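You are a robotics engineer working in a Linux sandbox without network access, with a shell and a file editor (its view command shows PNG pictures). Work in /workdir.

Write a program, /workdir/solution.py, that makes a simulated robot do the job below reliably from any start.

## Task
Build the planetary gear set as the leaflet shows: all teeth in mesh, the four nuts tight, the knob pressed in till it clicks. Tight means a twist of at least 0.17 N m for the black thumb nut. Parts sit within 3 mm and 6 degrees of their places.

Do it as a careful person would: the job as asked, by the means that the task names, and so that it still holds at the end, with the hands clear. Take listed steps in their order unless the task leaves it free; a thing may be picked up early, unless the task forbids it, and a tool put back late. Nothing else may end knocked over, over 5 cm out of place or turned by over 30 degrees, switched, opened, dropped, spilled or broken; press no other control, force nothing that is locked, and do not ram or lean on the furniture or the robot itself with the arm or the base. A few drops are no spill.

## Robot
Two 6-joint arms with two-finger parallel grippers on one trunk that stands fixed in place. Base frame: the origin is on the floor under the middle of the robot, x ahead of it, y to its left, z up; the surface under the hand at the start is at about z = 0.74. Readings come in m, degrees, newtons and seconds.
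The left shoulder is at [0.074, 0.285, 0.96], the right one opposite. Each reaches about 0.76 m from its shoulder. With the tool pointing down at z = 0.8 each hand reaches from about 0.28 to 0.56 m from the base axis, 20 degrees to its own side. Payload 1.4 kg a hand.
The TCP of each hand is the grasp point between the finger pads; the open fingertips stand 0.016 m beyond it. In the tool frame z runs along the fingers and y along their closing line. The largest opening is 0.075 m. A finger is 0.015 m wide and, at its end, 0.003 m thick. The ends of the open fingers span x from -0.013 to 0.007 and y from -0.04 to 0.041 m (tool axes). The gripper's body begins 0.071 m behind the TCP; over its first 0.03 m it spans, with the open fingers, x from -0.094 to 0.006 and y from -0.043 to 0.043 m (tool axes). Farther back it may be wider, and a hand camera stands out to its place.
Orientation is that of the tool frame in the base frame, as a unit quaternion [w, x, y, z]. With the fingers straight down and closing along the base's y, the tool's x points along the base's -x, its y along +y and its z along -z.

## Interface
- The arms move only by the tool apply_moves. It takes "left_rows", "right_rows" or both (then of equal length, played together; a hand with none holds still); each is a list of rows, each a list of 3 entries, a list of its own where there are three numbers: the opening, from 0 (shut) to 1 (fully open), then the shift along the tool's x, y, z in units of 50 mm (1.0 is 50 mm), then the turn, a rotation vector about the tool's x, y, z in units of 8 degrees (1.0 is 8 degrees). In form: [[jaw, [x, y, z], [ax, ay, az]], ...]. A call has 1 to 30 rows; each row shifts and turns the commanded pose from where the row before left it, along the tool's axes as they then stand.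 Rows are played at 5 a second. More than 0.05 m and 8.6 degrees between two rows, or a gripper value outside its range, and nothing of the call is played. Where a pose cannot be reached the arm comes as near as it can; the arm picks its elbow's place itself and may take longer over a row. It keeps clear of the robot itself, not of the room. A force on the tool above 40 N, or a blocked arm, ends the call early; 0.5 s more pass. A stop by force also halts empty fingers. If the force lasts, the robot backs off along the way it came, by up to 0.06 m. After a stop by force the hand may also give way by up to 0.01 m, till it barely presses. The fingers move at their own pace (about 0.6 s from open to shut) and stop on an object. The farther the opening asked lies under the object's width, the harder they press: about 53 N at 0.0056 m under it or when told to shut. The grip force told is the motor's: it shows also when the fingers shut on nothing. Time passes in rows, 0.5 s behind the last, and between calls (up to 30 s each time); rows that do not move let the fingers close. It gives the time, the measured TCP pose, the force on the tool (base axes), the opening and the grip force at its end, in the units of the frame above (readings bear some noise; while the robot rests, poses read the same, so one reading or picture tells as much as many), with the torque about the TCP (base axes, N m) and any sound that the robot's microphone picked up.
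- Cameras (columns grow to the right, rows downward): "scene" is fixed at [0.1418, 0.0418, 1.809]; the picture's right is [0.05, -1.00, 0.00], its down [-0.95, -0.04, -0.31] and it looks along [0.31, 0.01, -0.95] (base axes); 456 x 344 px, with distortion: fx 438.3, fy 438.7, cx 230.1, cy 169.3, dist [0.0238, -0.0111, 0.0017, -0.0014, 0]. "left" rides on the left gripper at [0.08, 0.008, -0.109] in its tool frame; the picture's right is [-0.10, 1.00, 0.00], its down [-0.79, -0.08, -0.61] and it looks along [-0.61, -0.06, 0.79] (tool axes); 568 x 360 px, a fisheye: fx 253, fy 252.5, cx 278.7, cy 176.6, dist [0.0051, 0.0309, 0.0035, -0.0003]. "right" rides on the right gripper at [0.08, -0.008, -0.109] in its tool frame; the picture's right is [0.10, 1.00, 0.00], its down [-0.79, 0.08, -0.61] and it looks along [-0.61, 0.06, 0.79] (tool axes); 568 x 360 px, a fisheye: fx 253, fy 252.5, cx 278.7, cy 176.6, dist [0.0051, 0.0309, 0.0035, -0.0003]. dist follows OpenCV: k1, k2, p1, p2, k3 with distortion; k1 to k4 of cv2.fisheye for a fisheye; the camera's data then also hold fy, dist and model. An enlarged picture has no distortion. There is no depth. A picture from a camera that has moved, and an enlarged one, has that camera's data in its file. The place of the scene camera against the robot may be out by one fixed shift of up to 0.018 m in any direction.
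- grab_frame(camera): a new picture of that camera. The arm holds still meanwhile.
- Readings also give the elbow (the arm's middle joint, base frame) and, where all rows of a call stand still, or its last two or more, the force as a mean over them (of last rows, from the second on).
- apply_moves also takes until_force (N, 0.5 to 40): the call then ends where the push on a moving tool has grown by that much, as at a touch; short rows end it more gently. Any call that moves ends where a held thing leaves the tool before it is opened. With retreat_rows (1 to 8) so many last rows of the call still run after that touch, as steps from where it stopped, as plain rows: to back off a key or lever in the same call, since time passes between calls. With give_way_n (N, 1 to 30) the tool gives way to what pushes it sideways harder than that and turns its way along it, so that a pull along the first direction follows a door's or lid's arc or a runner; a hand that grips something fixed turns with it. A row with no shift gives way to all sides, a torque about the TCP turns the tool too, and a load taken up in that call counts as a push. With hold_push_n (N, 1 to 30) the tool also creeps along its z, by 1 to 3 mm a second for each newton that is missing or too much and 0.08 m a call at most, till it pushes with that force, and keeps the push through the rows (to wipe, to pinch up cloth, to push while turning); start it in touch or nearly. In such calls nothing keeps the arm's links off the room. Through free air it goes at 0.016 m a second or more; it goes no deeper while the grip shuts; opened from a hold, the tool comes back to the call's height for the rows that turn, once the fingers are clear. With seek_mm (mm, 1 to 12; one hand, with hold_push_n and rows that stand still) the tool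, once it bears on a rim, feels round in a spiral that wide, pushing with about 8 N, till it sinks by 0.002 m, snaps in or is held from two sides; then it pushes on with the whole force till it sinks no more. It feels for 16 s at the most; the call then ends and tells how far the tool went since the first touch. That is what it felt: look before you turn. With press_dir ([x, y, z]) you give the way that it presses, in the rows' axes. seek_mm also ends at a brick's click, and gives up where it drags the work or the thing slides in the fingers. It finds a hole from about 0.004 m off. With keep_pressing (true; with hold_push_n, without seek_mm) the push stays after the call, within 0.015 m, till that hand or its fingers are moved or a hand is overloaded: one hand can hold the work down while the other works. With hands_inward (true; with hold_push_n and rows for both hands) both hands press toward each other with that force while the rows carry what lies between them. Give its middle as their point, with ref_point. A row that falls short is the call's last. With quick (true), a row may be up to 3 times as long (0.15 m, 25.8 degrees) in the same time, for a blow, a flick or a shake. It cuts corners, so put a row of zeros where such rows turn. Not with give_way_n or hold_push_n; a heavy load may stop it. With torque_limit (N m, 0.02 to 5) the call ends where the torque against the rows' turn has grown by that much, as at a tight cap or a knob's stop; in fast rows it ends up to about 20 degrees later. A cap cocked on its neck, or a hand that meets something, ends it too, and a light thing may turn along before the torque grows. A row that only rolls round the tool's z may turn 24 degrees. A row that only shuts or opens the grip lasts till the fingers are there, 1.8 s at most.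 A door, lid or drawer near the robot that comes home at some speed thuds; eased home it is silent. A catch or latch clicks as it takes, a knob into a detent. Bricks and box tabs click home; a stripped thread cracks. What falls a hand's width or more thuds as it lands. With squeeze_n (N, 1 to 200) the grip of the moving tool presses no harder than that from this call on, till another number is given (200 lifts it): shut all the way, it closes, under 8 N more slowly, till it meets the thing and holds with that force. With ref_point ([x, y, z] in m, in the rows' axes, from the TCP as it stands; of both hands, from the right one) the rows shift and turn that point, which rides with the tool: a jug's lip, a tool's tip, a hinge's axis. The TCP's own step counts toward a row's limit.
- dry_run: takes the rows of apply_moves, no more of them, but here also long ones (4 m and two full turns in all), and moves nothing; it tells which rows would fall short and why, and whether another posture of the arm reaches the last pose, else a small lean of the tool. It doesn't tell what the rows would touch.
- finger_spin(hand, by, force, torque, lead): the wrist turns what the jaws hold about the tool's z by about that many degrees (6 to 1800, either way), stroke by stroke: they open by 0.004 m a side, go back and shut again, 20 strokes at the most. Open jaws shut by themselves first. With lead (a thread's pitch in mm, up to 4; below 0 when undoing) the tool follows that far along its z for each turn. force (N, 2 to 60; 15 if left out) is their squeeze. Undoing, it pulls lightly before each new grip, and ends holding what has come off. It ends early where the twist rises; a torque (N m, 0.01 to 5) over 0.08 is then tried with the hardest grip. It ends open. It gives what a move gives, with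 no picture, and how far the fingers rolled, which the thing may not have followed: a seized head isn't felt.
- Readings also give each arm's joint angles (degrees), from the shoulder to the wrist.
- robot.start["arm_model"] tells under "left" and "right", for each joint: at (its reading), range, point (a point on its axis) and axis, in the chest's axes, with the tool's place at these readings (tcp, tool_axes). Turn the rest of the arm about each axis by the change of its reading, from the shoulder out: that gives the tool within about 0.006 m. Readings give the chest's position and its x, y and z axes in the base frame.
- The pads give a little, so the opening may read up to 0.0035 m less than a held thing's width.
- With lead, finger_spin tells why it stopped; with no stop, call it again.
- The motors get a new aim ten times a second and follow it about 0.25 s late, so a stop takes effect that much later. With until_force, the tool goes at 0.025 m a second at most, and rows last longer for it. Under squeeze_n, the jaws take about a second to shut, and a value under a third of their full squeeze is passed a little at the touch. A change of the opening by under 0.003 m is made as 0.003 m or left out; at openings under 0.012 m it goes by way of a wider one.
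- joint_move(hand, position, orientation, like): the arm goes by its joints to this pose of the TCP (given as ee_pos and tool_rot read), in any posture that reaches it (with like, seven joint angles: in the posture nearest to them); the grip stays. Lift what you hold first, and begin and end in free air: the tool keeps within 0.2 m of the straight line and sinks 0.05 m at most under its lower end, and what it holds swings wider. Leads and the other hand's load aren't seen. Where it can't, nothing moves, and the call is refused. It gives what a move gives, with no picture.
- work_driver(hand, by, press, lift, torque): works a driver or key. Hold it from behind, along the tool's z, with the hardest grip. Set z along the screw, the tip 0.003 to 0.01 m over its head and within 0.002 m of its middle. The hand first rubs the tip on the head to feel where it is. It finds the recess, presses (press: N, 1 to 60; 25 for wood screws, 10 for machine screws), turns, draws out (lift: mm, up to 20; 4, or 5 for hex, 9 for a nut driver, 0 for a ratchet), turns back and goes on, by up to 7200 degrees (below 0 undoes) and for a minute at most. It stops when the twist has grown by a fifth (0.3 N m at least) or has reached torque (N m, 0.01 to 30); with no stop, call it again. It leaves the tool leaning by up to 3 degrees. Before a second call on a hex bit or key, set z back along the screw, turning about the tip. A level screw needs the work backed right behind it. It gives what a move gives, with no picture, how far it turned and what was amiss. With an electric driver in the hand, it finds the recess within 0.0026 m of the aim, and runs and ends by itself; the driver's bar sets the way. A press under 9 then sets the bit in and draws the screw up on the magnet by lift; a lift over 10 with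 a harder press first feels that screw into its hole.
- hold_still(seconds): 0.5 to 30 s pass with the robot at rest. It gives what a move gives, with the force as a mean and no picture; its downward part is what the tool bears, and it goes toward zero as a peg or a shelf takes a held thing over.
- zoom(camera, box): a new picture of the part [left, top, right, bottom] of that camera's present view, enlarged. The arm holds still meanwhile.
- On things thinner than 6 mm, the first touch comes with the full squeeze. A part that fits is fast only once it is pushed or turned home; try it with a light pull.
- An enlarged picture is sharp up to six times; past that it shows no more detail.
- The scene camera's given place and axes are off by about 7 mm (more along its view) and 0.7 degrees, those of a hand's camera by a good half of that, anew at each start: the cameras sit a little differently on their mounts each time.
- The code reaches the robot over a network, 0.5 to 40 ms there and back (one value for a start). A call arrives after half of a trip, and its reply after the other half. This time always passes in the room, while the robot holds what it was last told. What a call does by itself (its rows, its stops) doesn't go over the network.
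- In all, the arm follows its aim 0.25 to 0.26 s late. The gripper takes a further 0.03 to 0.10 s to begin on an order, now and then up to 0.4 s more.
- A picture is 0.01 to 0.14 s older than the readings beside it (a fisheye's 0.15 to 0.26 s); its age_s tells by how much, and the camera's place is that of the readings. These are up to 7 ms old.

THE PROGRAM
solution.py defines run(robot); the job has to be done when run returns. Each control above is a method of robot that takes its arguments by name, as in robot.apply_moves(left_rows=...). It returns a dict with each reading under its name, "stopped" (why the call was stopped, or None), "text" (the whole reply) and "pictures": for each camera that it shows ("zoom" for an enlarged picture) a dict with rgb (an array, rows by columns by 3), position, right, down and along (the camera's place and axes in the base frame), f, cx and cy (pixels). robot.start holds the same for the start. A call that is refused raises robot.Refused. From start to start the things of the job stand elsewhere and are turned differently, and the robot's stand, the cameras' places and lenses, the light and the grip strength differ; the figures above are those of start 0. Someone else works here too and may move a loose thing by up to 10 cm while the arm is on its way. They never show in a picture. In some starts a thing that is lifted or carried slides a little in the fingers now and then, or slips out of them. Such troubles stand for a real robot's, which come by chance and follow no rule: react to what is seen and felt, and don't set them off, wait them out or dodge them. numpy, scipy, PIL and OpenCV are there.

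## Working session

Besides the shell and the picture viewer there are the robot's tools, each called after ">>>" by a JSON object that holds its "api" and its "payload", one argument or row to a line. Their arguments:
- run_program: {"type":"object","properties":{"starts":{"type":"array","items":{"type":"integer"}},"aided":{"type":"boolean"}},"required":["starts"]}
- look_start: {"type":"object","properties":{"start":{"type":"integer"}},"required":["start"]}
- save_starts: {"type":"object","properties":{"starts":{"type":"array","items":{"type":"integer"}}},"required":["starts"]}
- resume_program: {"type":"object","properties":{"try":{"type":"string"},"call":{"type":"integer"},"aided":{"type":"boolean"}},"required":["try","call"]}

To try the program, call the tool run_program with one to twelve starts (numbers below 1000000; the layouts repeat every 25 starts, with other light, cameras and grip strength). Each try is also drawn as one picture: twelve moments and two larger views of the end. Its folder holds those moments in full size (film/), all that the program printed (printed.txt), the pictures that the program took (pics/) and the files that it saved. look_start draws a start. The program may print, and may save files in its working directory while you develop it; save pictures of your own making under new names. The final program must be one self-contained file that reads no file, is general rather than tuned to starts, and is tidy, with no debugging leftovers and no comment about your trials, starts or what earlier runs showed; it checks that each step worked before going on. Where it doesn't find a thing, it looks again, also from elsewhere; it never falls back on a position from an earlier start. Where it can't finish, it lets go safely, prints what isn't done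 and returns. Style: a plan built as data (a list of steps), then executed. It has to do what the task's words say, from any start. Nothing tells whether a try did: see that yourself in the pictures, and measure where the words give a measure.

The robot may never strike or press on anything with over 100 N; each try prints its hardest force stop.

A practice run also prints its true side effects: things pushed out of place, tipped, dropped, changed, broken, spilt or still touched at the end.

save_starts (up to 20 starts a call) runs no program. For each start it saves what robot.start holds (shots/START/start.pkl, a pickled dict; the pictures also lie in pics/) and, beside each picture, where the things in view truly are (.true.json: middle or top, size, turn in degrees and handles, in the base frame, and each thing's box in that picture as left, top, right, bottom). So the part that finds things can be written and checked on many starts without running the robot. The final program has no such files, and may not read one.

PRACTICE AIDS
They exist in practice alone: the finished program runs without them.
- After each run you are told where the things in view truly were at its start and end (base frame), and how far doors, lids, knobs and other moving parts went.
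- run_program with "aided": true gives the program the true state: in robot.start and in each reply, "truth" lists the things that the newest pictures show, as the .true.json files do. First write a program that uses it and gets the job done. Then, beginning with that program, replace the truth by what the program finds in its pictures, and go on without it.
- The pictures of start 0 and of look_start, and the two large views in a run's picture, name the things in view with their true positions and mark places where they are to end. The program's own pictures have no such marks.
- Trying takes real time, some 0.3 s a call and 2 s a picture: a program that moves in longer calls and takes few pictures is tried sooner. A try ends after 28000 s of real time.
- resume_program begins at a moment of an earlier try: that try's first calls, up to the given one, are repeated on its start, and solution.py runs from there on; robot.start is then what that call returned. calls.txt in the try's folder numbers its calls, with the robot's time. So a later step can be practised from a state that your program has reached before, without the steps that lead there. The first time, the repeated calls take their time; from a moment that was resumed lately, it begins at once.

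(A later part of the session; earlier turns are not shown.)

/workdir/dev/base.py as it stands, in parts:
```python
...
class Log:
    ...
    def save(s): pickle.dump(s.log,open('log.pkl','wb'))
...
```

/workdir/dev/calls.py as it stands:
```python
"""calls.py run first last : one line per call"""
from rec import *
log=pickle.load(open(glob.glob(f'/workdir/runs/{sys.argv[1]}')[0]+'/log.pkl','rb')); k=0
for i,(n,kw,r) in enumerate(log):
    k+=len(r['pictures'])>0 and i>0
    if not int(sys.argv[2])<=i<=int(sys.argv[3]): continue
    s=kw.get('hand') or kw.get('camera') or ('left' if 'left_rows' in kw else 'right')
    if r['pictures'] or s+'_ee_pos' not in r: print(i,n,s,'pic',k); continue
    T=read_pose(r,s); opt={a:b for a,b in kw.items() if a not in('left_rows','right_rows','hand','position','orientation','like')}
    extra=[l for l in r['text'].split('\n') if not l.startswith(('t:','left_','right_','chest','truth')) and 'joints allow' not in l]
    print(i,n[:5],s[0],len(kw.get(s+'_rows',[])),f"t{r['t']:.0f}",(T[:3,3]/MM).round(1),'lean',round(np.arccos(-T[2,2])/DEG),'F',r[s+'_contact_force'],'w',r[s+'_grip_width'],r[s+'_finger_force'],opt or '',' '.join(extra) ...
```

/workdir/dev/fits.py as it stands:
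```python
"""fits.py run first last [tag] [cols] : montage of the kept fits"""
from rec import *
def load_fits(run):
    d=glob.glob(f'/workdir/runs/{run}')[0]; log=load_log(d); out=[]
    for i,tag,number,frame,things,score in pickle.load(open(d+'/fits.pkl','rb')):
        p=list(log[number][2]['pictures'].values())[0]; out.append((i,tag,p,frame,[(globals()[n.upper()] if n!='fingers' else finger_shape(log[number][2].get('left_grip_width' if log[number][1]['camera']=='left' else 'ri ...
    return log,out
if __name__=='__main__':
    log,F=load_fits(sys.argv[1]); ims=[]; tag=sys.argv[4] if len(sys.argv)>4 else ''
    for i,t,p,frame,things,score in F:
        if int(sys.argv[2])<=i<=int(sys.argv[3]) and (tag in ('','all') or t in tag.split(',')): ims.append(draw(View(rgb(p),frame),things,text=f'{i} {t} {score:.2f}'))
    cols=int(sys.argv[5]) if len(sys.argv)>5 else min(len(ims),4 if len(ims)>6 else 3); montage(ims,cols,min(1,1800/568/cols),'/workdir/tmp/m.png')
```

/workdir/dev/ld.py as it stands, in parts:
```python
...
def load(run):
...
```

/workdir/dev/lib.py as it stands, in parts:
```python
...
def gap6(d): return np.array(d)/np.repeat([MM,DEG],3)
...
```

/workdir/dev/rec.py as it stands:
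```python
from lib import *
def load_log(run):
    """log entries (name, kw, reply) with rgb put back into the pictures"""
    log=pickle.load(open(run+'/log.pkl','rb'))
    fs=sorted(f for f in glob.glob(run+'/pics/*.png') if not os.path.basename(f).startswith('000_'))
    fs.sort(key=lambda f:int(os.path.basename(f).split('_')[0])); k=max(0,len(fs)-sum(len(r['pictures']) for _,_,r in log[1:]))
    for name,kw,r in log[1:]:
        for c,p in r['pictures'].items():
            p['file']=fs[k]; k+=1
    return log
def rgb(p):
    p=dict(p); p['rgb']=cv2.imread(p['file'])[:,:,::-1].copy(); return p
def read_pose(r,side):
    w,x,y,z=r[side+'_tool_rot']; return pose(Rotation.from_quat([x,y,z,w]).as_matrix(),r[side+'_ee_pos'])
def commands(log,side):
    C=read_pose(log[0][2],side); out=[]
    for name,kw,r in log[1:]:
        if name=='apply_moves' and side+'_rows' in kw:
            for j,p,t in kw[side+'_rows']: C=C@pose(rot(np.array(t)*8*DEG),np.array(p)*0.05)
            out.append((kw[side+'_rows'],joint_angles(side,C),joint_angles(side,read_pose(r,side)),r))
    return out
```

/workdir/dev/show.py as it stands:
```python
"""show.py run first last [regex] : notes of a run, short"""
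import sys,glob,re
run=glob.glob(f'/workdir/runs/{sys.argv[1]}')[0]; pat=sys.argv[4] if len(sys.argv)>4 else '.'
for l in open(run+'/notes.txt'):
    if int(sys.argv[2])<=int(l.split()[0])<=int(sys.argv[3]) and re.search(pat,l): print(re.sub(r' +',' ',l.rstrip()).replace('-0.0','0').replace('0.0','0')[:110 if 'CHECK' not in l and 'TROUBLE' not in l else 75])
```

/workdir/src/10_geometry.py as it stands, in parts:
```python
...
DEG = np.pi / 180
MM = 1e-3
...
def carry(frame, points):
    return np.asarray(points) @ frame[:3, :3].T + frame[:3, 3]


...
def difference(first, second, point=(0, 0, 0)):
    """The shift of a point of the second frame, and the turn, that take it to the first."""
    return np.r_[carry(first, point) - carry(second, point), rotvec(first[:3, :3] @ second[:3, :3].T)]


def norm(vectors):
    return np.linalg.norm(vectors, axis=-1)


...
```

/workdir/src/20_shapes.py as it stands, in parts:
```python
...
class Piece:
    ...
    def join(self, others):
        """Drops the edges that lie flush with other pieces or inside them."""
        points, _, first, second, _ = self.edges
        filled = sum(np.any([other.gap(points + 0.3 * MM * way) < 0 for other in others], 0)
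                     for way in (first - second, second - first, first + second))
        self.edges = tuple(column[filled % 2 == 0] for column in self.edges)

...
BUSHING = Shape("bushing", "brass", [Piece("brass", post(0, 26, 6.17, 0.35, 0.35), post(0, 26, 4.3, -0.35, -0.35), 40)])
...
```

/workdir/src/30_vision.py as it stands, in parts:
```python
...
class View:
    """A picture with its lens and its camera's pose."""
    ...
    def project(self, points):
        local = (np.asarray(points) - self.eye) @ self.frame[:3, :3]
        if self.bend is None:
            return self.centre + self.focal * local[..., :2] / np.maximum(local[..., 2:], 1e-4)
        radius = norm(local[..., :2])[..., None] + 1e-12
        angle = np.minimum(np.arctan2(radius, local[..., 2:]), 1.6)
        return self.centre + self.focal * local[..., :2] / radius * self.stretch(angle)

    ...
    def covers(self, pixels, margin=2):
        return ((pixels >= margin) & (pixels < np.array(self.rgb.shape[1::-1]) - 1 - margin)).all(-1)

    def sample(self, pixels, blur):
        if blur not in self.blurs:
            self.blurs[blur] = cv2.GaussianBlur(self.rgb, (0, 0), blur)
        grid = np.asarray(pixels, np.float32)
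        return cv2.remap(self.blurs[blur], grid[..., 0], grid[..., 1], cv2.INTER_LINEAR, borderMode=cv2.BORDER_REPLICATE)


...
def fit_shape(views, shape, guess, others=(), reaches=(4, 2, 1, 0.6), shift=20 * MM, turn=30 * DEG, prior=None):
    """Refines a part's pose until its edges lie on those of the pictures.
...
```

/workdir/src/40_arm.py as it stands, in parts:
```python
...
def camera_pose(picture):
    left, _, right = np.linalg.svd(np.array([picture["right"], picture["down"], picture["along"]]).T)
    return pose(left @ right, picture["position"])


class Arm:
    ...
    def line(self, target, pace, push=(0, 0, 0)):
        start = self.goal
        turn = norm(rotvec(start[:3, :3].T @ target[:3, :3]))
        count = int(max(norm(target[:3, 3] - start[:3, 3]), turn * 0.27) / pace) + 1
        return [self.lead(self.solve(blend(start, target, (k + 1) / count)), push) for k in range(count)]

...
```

```bash
cd /workdir/dev && cat > moved.py <<'EOF'
"""moved.py run: when things that are not held moved (aided runs)"""
from rec import *
log=pickle.load(open(glob.glob(f'/workdir/runs/{sys.argv[1]}')[0]+'/log.pkl','rb')); known=[]
for i,(name,kw,r) in enumerate(log):
    out=[]
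    for t in r.get('truth') or []:
        c=np.array(t['centre']); same=[k for k in known if k[0]==t['name']]
        k=min(same,key=lambda k:norm(k[1]-c),default=None)
        if k is None or (i==0): known.append([t['name'],c]); continue
        d=c-k[1]
        if norm(d)>0.004 and c[2]<0.775 and k[1][2]<0.775: out.append(f"{t['name'].split()[-2 if 'gear' in t['name'] else -1][:4]}({k[1][0]*1000:.0f},{k[1][1]*1000:.0f})+({d[0]*1000:.0f},{d[1]*1000:.0f})")
        k[1]=c
    if out and int(sys.argv[2])<=i<=int(sys.argv[3]): print(i,' '.join(out[:6]))
EOF
for s in 16 1 3 5 10 19; do echo == $s; python moved.py 029_start$s 0 112 | cut -c1-200; done; python show.py 029_start16 0 95 'pull|grip'
```

```text
== 16
51 gear(506,158)+(-170,12)
52 gear(336,170)+(-42,-166) bush(496,-71)+(3,-11) plan(561,18)+(-7,-43) bush(461,-125)+(13,-55) plan(546,-85)+(7,-44) bush(499,-82)+(2,-41)
53 bush(501,-123)+(-2,41) bush(499,-82)+(2,-41) nut(446,220)+(0,7)
54 bush(501,-123)+(-2,41) bush(499,-82)+(2,-41)
55 bush(501,-123)+(-2,41) bush(499,-82)+(2,-41)
56 bush(501,-123)+(-2,41) bush(499,-82)+(2,-41)
57 bush(501,-123)+(-2,41) bush(499,-82)+(2,-41)
58 bush(501,-123)+(-2,41) bush(499,-82)+(2,-41)
59 bush(501,-123)+(-2,41) bush(499,-82)+(2,-41)
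60 bush(501,-123)+(-2,41) bush(499,-82)+(2,-41)
61 bush(501,-123)+(-2,41) bush(499,-82)+(2,-41)
62 bush(501,-123)+(-2,41) bush(499,-82)+(2,-41)
63 bush(501,-123)+(-2,41) bush(499,-82)+(2,-41)
64 bush(501,-123)+(-2,41) bush(499,-82)+(2,-41)
65 bush(501,-123)+(-2,41) bush(499,-82)+(2,-41)
66 bush(501,-123)+(-2,41) bush(499,-82)+(2,-41)
67 bush(501,-123)+(-2,41) bush(499,-82)+(2,-41)
68 bush(501,-123)+(-2,41) bush(499,-82)+(2,-41)
69 bush(501,-123)+(-2,41) bush(499,-82)+(2,-41)
70 bush(501,-123)+(-2,41) bush(499,-82)+(2,-41)
71 bush(501,-123)+(-2,41) bush(499,-82)+(2,-41)
72 bush(501,-123)+(-2,41) bush(499,-82)+(2,-41)
73 bush(501,-123)+(-2,41) bush(499,-82)+(2,-41)
74 bush(501,-123)+(-2,41) bush(499,-82)+(2,-41)
75 bush(501,-123)+(-2,41) bush(499,-82)+(2,-41)
76 bush(501,-123)+(-2,41) bush(499,-82)+(2,-41)
77 bush(501,-123)+(-2,41) bush(499,-82)+(2,-41)
78 bush(501,-123)+(-2,41) bush(499,-82)+(2,-41)
79 bush(501,-123)+(-2,41) bush(499,-82)+(2,-41)
80 bush(501,-123)+(-2,41) bush(499,-82)+(2,-41)
81 bush(501,-123)+(-2,41) bush(499,-82)+(2,-41)
82 bush(501,-123)+(-2,41) bush(499,-82)+(2,-41)
83 bush(501,-123)+(-2,41) bush(499,-82)+(2,-41)
84 bush(501,-123)+(-2,41) bush(499,-82)+(2,-41)
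85 bush(501,-123)+(-2,41) bush(499,-82)+(2,-41)
86 bush(501,-123)+(-2,41) bush(499,-82)+(2,-41)
87 bush(501,-123)+(-2,41) bush(499,-82)+(2,-41)
88 bush(501,-123)+(-2,41) bush(499,-82)+(2,-41)
89 bush(501,-123)+(-2,41) bush(499,-82)+(2,-41)
90 bush(501,-123)+(-2,41) bush(499,-82)+(2,-41)
91 bush(501,-123)+(-2,41) bush(499,-82)+(2,-41)
92 bush(501,-123)+(-2,41) bush(499,-82)+(2,-41)
93 bush(501,-123)+(-2,41) bush(499,-82)+(2,-41)
94 bush(501,-123)+(-2,41) bush(499,-82)+(2,-41)
95 bush(501,-123)+(-2,41) bush(499,-82)+(2,-41)
96 bush(501,-123)+(-2,41) bush(499,-82)+(2,-41)
97 bush(501,-123)+(-2,41) bush(499,-82)+(2,-41)
98 bush(501,-123)+(-2,41) bush(499,-82)+(2,-41)
99 bush(501,-123)+(-2,41) bush(499,-82)+(2,-41)
100 bush(501,-123)+(-2,41) bush(499,-82)+(2,-41)
101 bush(501,-123)+(-2,41) bush(499,-82)+(2,-41)
102 bush(501,-123)+(-2,41) bush(499,-82)+(2,-41)
103 ring(547,494)+(-1,0) bush(501,-123)+(-2,41) bush(499,-82)+(2,-41)
104 ring(546,494)+(-255,-490) bush(501,-123)+(-2,41) bush(499,-82)+(2,-41)
105 bush(501,-123)+(-2,41) bush(499,-82)+(2,-41)
106 bush(501,-123)+(-2,41) bush(499,-82)+(2,-41)
107 ring(291,4)+(4,-2) bush(501,-123)+(-2,41) bush(499,-82)+(2,-41)
108 bush(501,-123)+(-2,41) bush(499,-82)+(2,-41)
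109 ring(295,2)+(-1,2) bush(501,-123)+(-2,41) bush(499,-82)+(2,-41)
110 bush(501,-123)+(-2,41) bush(499,-82)+(2,-41)
111 bush(501,-123)+(-2,41) bush(499,-82)+(2,-41)
112 bush(501,-123)+(-2,41) bush(499,-82)+(2,-41)
== 1
51 gear(525,148)+(-182,6)
52 gear(343,154)+(-34,-149)
101 ring(503,563)+(-3,4)
102 ring(500,567)+(-1,1)
103 ring(499,568)+(-190,-568)
== 3
52 gear(485,43)+(-156,0)
53 gear(329,43)+(-27,-14)
107 ring(303,28)+(-1,1)
== 5
52 gear(500,0)+(-167,-26) bush(481,-221)+(-1,-10) plan(582,-126)+(-2,-9) bush(428,-136)+(-1,-10) plan(578,-190)+(-1,-9) bush(516,-98)+(-25,-27)
53 gear(333,-26)+(-33,20)
109 ring(297,-8)+(4,2)
== 10
52 gear(585,50)+(-258,11)
53 gear(327,61)+(-18,-16)
70 gear(307,43)+(6,0)
71 gear(313,43)+(-1,-35)
== 19
53 gear(481,10)+(-147,2)
54 gear(334,12)+(-25,6)
106 sun(424,185)+(-34,-5) brid(508,226)+(-33,-8)
109 ring(313,12)+(-6,5)
112 ring(309,18)+(-1,0)
50 grip [-0.1 1.0 0.5 -0.4 -0.2 0.4] width 7.40
59 pulled [297.5 13.2 740.7] 25.00
```

```bash
cd /workdir/dev && python show.py 029_start19 96 110 | cut -c1-120; python calls.py 029_start19 99 107 | cut -c1-130; cat > plans.py <<'EOF'
"""plans.py out run... : top view of the table from the first survey's wide pictures"""
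from rec import *
from PIL import Image
ims=[]
for run in sys.argv[1:]:
    log=load_log(run); x,y=np.meshgrid(np.arange(0.72,0.2,-0.00125),np.arange(0.66,-0.56,-0.00125),indexing='ij'); P=np.stack([x,y,np.full_like(x,0.746)],-1)
    acc=np.zeros(P.shape); w=np.zeros(x.shape)+1e-9; n=0
    for i,(name,kw,r) in enumerate(log):
        if name=='grab_frame' and i>30 and n<8:
            p=r['pictures'][kw['camera']]; n+=1
            v=View(rgb(p),camera_pose(p)); px=v.project(P).astype(np.float32); ok=v.covers(px)&(px[...,1]<215)
            ww=ok*np.exp(-(norm(px-[280,150])/60)**2/2); acc+=v.sample(px,0.7)*ww[...,None]; w+=ww
    im=np.uint8(np.clip(acc/w[...,None],0,255)).copy()
    for gx in (0.3,0.4,0.5,0.6): cv2.line(im,(0,int((0.72-gx)/0.00125)),(30,int((0.72-gx)/0.00125)),(255,0,0),1); cv2.line(im,(480,int((0.72-gx)/0.00125)),(520,int((0.72-gx)/0.00125)),(255,0,0),1)
    ims.append(im)
Image.fromarray(np.vstack(ims)).save('/workdir/tmp/m.png')
EOF
python plans.py 029_start16 029_start19 029_start5
```

```text
96 CHECKPOINT 0 built
96 STEP 0 ring
99 seen ring 0.79 tilt 3.83 [545.9 425.8 753.3] moved [4.2 1.6 0.3]
99 grasp left fit lean 3.83 in part 00 open 30.50
101 seen ring 0.77 tilt 4.12 [544.0 426.2 752.6] moved [-1.9 0.4 -0.7]
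102 settle [-1.5 0 -2.2 0.1 0.1 -0.2]
103 settle [-0.1 1.3 2.0 0.2 0.1 0]
104 grip [1.4 1.9 1.4 0.4 -0.3 0] width 13.50
107 held tight 0.71 free 0.71 [0 0 0 0 -0.1 0]
107 held 0.71 [-2.7 0.3 0.6 0 -0.1 -1.0]
108 base 0.66 [-1.5 1.8 1.0 0 0.2 -0.2]
108 miss [-4.4 7.1 -2.6 0 0.3 0] TRUE [-5.0 7.0] foot 22 tilt 1
108 settle [-4.4 7.1 -2.6 0 0.3 0]
109 settle [1.1 1.0 1.8 -0.3 -0.3 0.2]
110 settle [-0.1 0.5 0.7 0.1 0.1 0.2]
99 zoom left pic 41
100 apply l 14 t236 [505.  454.5 787.8] lean 4 F [0.0, 0.3, 0.4] w 0.0309 0.1  
101 zoom left pic 42
102 apply l 11 t239 [506.5 458.2 772.4] lean 4 F [-1.2, -1.0, 1.0] w 0.0309 0.0  
103 apply l 21 t243 [505.2 456.9 768.2] lean 4 F [0.8, 0.2, 0.6] w 0.0309 0.1  
104 apply l 1 t244 [503.6 456.4 768.7] lean 4 F [-2.0, -1.1, -0.9] w 0.0135 49.9 {'squeeze_n': 200} 
105 apply l 4 t246 [504.8 457.2 793.7] lean 4 F [4.5, 0.8, -1.0] w 0.0135 50.7  
106 apply l 25 t251 [363.4  25.2 786.5] lean 2 F [0.1, -0.4, -0.9] w 0.0135 50.1  
107 zoom left pic 43Traceback (most recent call last):
  File "/workdir/dev/plans.py", line 6, in <module>
    log=load_log(run); x,y=np.meshgrid(np.arange(0.72,0.2,-0.00125),np.arange(0.66,-0.56,-0.00125),indexing='ij'); P=np.stack([x,y,np.full_like(x,0.746)],-1)
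  File "/workdir/dev/rec.py", line 4, in load_log
    log=pickle.load(open(run+'/log.pkl','rb'))
                    ~~~~^^^^^^^^^^^^^^^^^^^^^
FileNotFoundError: [Errno 2] No such file or directory: '029_start16/log.pkl'
```

View /workdir/tmp/m.png

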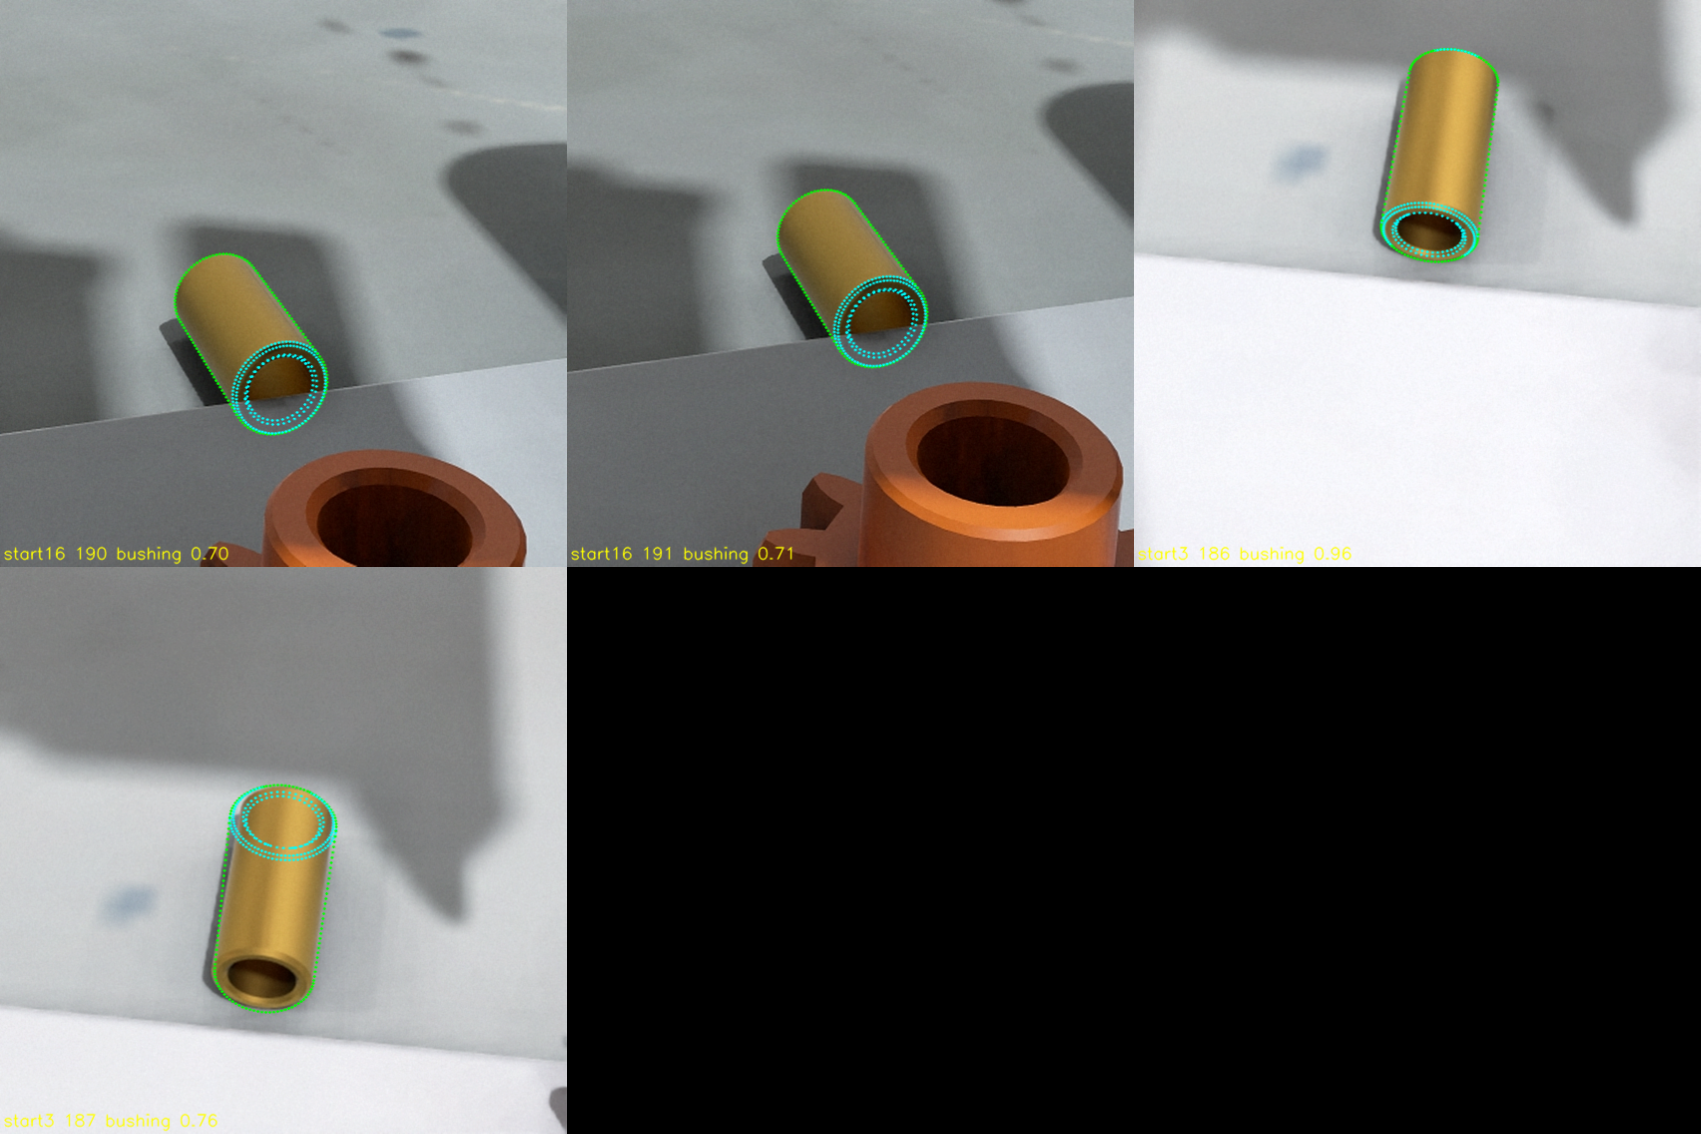

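```bash
cd /workdir/dev && sed -i "s#log=load_log(run);#log=load_log('/workdir/runs/'+run);#" plans.py && python plans.py 029_start16 029_start19 029_start5 && echo ok
```

```text
ok
```

View /workdir/tmp/m.png

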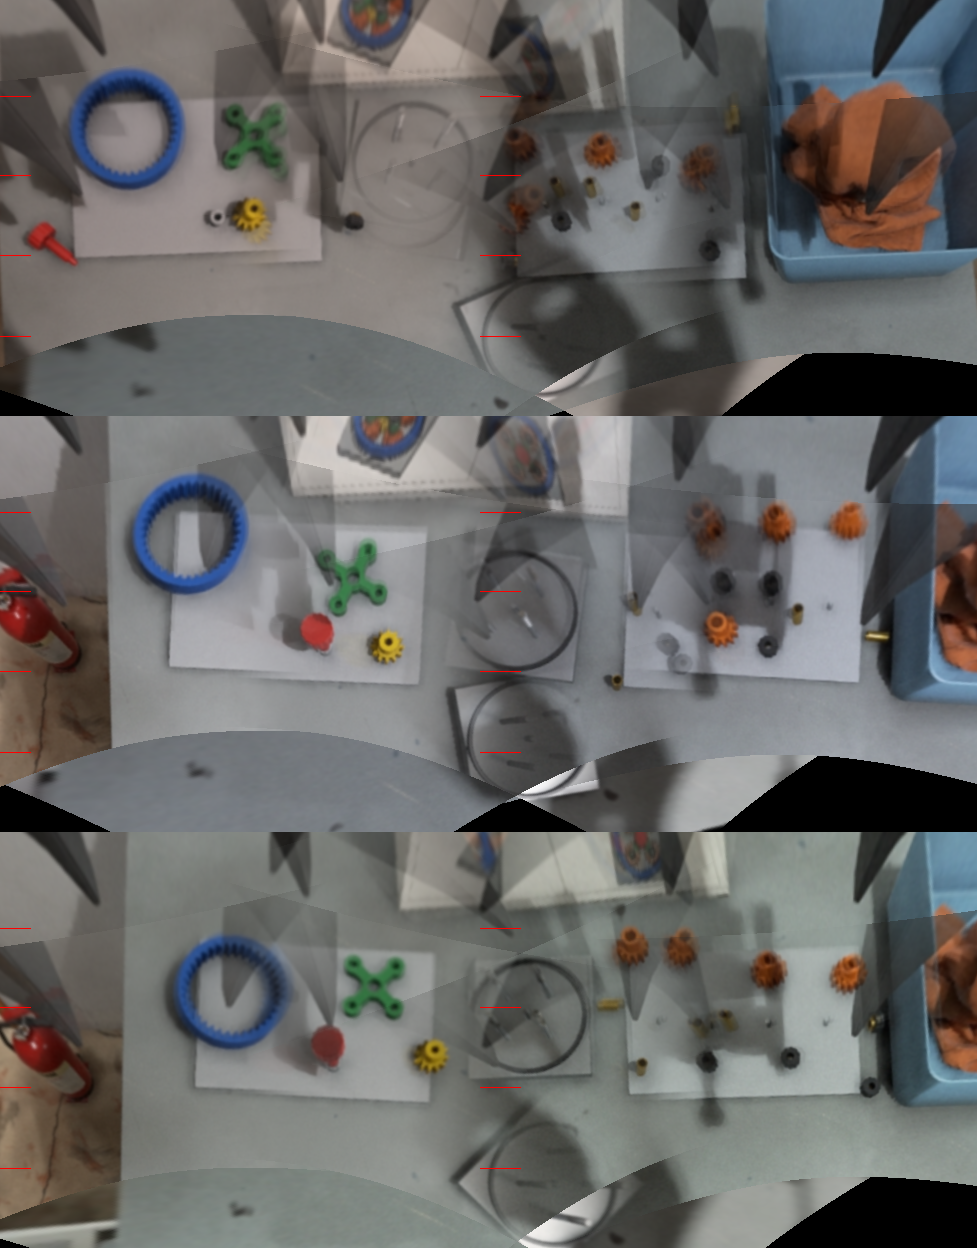

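```bash
cd /workdir && python - <<'EOF'
import re,numpy as np
for s in (1,3,5,10,16,19):
    cur=None; out=[]
    for l in open(f'runs/029_start{s}/notes.txt'):
        w=l.split()
        if w[1]=='STEP': name=w[3]
        if w[1]=='grasp': cur=[name[:2],w[3][:2],round(float(w[8])),[]]; out.append(cur)
        if w[1]=='base' and cur: last=float(w[2])
        if w[1]=='miss' and cur: cur[3].append(last)
        if w[1]=='TROUBLE' and 'base is not' in l and cur: cur[3].append(-last)
    print(s,' '.join(f"{n}/{p}{a}:"+','.join(f'{x*100:.0f}' for x in sc[:3]) for n,p,a,sc in out))
EOF
python dev/show.py 029_start10 355 380 'grasp|grip|sink|miss|TROU' | cut -c1-90 | head -30
```

```text
1 ri/fi0:60,58 bu/fi0:76,78 bu/fi15:52,63,62 bu/fi15:65,66 bu/fi15:70,73,72 bu/fi0:72,75 pl/fi0:57,52,56 pl/fi0:60,62 pl/fi0:72,70,74 pl/fi52: pl/fi45:47,51,47 pl/fi0:-41 pl/fi0:49,-40 pl/fi0:47,48,49 su/fi0:63,59 br/fi0: br/fi0:-41
3 ri/fi0:58 bu/fi0:76,74 bu/fi0:64,72 bu/fi0:79,80 bu/fi22: bu/fi22: bu/fi15:65,67,65 bu/la75:
5 ri/fi0:84,82,82 bu/fi0:67 bu/st38: bu/fi0:69 bu/fi0:71 bu/st38: bu/st38: bu/st45: bu/fi0: bu/la60:
10 ri/fi0:58,65 bu/fi8:63,61 bu/fi15:71,71 bu/fi15: bu/fi15: bu/fi22:68,70 bu/fi0:53,67 pl/fi0:67,65 pl/fi38:56,55,47 pl/fi22:63,60 pl/fi45: pl/fi0:78,82,79 pl/fi45: pl/fi0:81,81,81 pl/fi30: pl/fi0: pl/fi30: pl/fi0:
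16 ri/fi0:72,77 bu/fi15:63,65,60 bu/fi8:72,66 bu/fi8:70,72
19 ri/fi0:66,50 bu/fi8:67,70 bu/st45: bu/fi0:70,80,76 bu/fi0:82,81,83 bu/fi0:62 pl/fi0:71,71 pl/fi15:71,69,64 pl/fi15:68,71,72 pl/fi38: pl/fi38:-58
355 miss [-0.6 -1.8 -5.5 0 -0.6 -0.7] TRUE [-1.6 -0.6] foot 67 tilt 1
358 miss [1.2 0.7 0.5 -0.1 -0.3 0.4] TRUE [0.4 2.4] foot 62 tilt 0
359 sink 54.50 turn 0 at 51.36 [-0.8 0.5 0.2 0.4 -0.2] [-0.4 0 1.3]
360 sink 35.50 turn 0 at 31.64 [-0.3 0.8 0.1 0.3 -0.1] [-0.1 -0.6 1.1]
361 sink 25.50 turn 0 at 27.20 [0.3 0.4 -0.1 0.2 -0.1] [-2.6 1.1 6.4]
362 sink 25.50 turn 0 at 27.22 [0.3 0.3 -0.1 0.2 -0.1] [-2.0 1.3 5.8]
363 sink 25.50 turn -4 at 25.51 [0.3 0 -0.2 -0.2 -3.9] [-0.9 0.1 1.5]
364 sink 25.50 turn 4 at 23.88 [-0.1 0.3 0 0.3 2.8] [-0.4 1.3 1.8]
365 sink 15.50 turn 0 at 22.70 [0 0.3 0.1 -0.3 -0.5] [-6.9 7.3 14.3]
366 sink 15.50 turn -4 at 21.75 [-0.3 -0.2 -0.3 -0.4 -4.8] [-1.9 2.1 4.0]
367 sink 15.50 turn 4 at 19.94 [-0.4 -0.1 -0.2 0 2.2] [-4.3 6.0 8.5]
368 sink 15.50 turn -9 at 19.14 [-0.1 -0.4 -0.2 -0.4 -10.1] [-3.0 2.8 4.0]
369 sink 15.50 turn 9 at 18.67 [-0.3 0 0.2 -0.1 2.4] [-3.5 5.4 8.7]
370 sink 15.50 turn -15 at 18.73 [-0.6 -0.8 0.2 0.2 -21.3] [-1.8 2.9 4.0]
372 sink 15.50 turn 15 at 17.48 [-0.2 -0.3 0.2 -0.1 2.6] [-2.4 4.0 7.5]
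375 miss [1.5 -0.7 -4.4 -4.3 -3.7 7.4] TRUE [0.4 2.4] foot 63 tilt 6
379 TROUBLE the base is not where it was ri(0,0,z14) bu(-0,-1,z14) pl(5,4,z
```

```bash
cd /workdir/dev && python show.py 029_start3 185 189 | cut -c1-120; python calls.py 029_start3 185 188 | cut -c1-120; python - <<'EOF'
from fits import *
log,F=load_fits('029_start3')
for i,t,p,frame,things,score in F:
    if i in (186,187):
        v=View(rgb(p),frame); print(i,(frame[:3,3]/MM).round(1),v.project(carry(things[0][1],BUSHING.middle)).round(),p['f'],p.get('age_s'))
        if i==186: g=things[0][1]
        else:
            for r in ((5,3,2,1,0.6),(2,1,0.6)):
                f=fit_shape([v],BUSHING,g,[],r,6*MM,5*DEG); print(v.project(carry(g,BUSHING.middle)).round(),f.score,gap6(difference(f.frame,g,BUSHING.middle)).round(1))
EOF
python show.py 029_start3 228 260 'sink|miss|grip' | cut -c1-90 | head -24
```

```text
186 seen bushing 0.96 tilt 89.96 [604.5 -311.0 749.1] moved [22.0 -1.7 -8.9]
187 seen bushing 0.76 tilt 9.66 [591.3 -311.1 755.9] moved [-13.2 -0.2 6.9]
187 grasp right fit lean 13.39 in part 22.50 open 28.30
189 seen bushing 0.67 tilt 7.83 [596.9 -310.9 747.0] moved [5.7 0.2 -9.0]
189 TROUBLE the bushing is not where it was ri(0,0,z14) bu(1,0,z14) bu(1,-0
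185 apply r 19 t413 [ 584.1 -297.9  832.8] lean 13 F [-4.1, 0.0, -0.3] w 0.0746 0.1  
186 zoom right pic 68
187 zoom right pic 69
188 apply r 8 t417 [ 599.9 -297.9  800.3] lean 16 F [0.4, 0.3, -0.1] w 0.0281 0.0  
186 [ 470.6 -318.9  924.4] [259. 415.] 1648.4 0.243
187 [ 471.2 -318.5  925.3] [293. 234.] 1703.8 0.236
[287. 288.] 0.46358844935991594 [ 1.9 -0.1 -3.7 -0.6 -1.1 -0.4]
[287. 288.] 0.46356711602672956 [ 2.  -0.  -3.7 -0.6 -1.2 -0.4]
233 grip [0.9 0.4 1.6 0.1 -0.1 0.1] width 11.10
237 miss [-0.1 -0.1 -6.1 -0.1 6.8 0] TRUE [1.2 0] foot 74 tilt 90
241 miss [0.8 1.4 0.7 0.3 -0.1 0] TRUE [0.2 2.0] foot 66 tilt 97
242 sink 54.50 turn 0 at 52.13 [-2.2 -0.7 -0.3 0.2 0] [-0.4 0.1 2.2]
243 sink 15.50 turn 0 at 49.17 [-2.2 -0.3 -0.1 0 0] [-0.8 -1.3 13.9]
246 miss [3.4 0.8 -4.5 0 -3.6 0] TRUE [2.2 1.0] foot 72 tilt 90
250 miss [2.5 2.0 3.1 0.2 -0.5 0] TRUE [1.2 2.0] foot 63 tilt 87
254 miss [2.0 3.0 3.3 0.6 -0.5 0] TRUE [1.2 3.0] foot 64 tilt 87
257 miss [0.4 0.8 0.3 0.1 0 0] TRUE [-0.8 1.0] foot 66 tilt 86
258 sink 54.50 turn 0 at 52.17 [-0.4 -0.4 -0.1 0 0] [0.2 -0.2 3.8]
259 sink 15.50 turn 0 at 50.90 [-0.4 0.3 0.2 -0.2 0.1] [-1.6 -2.4 14.8]
```

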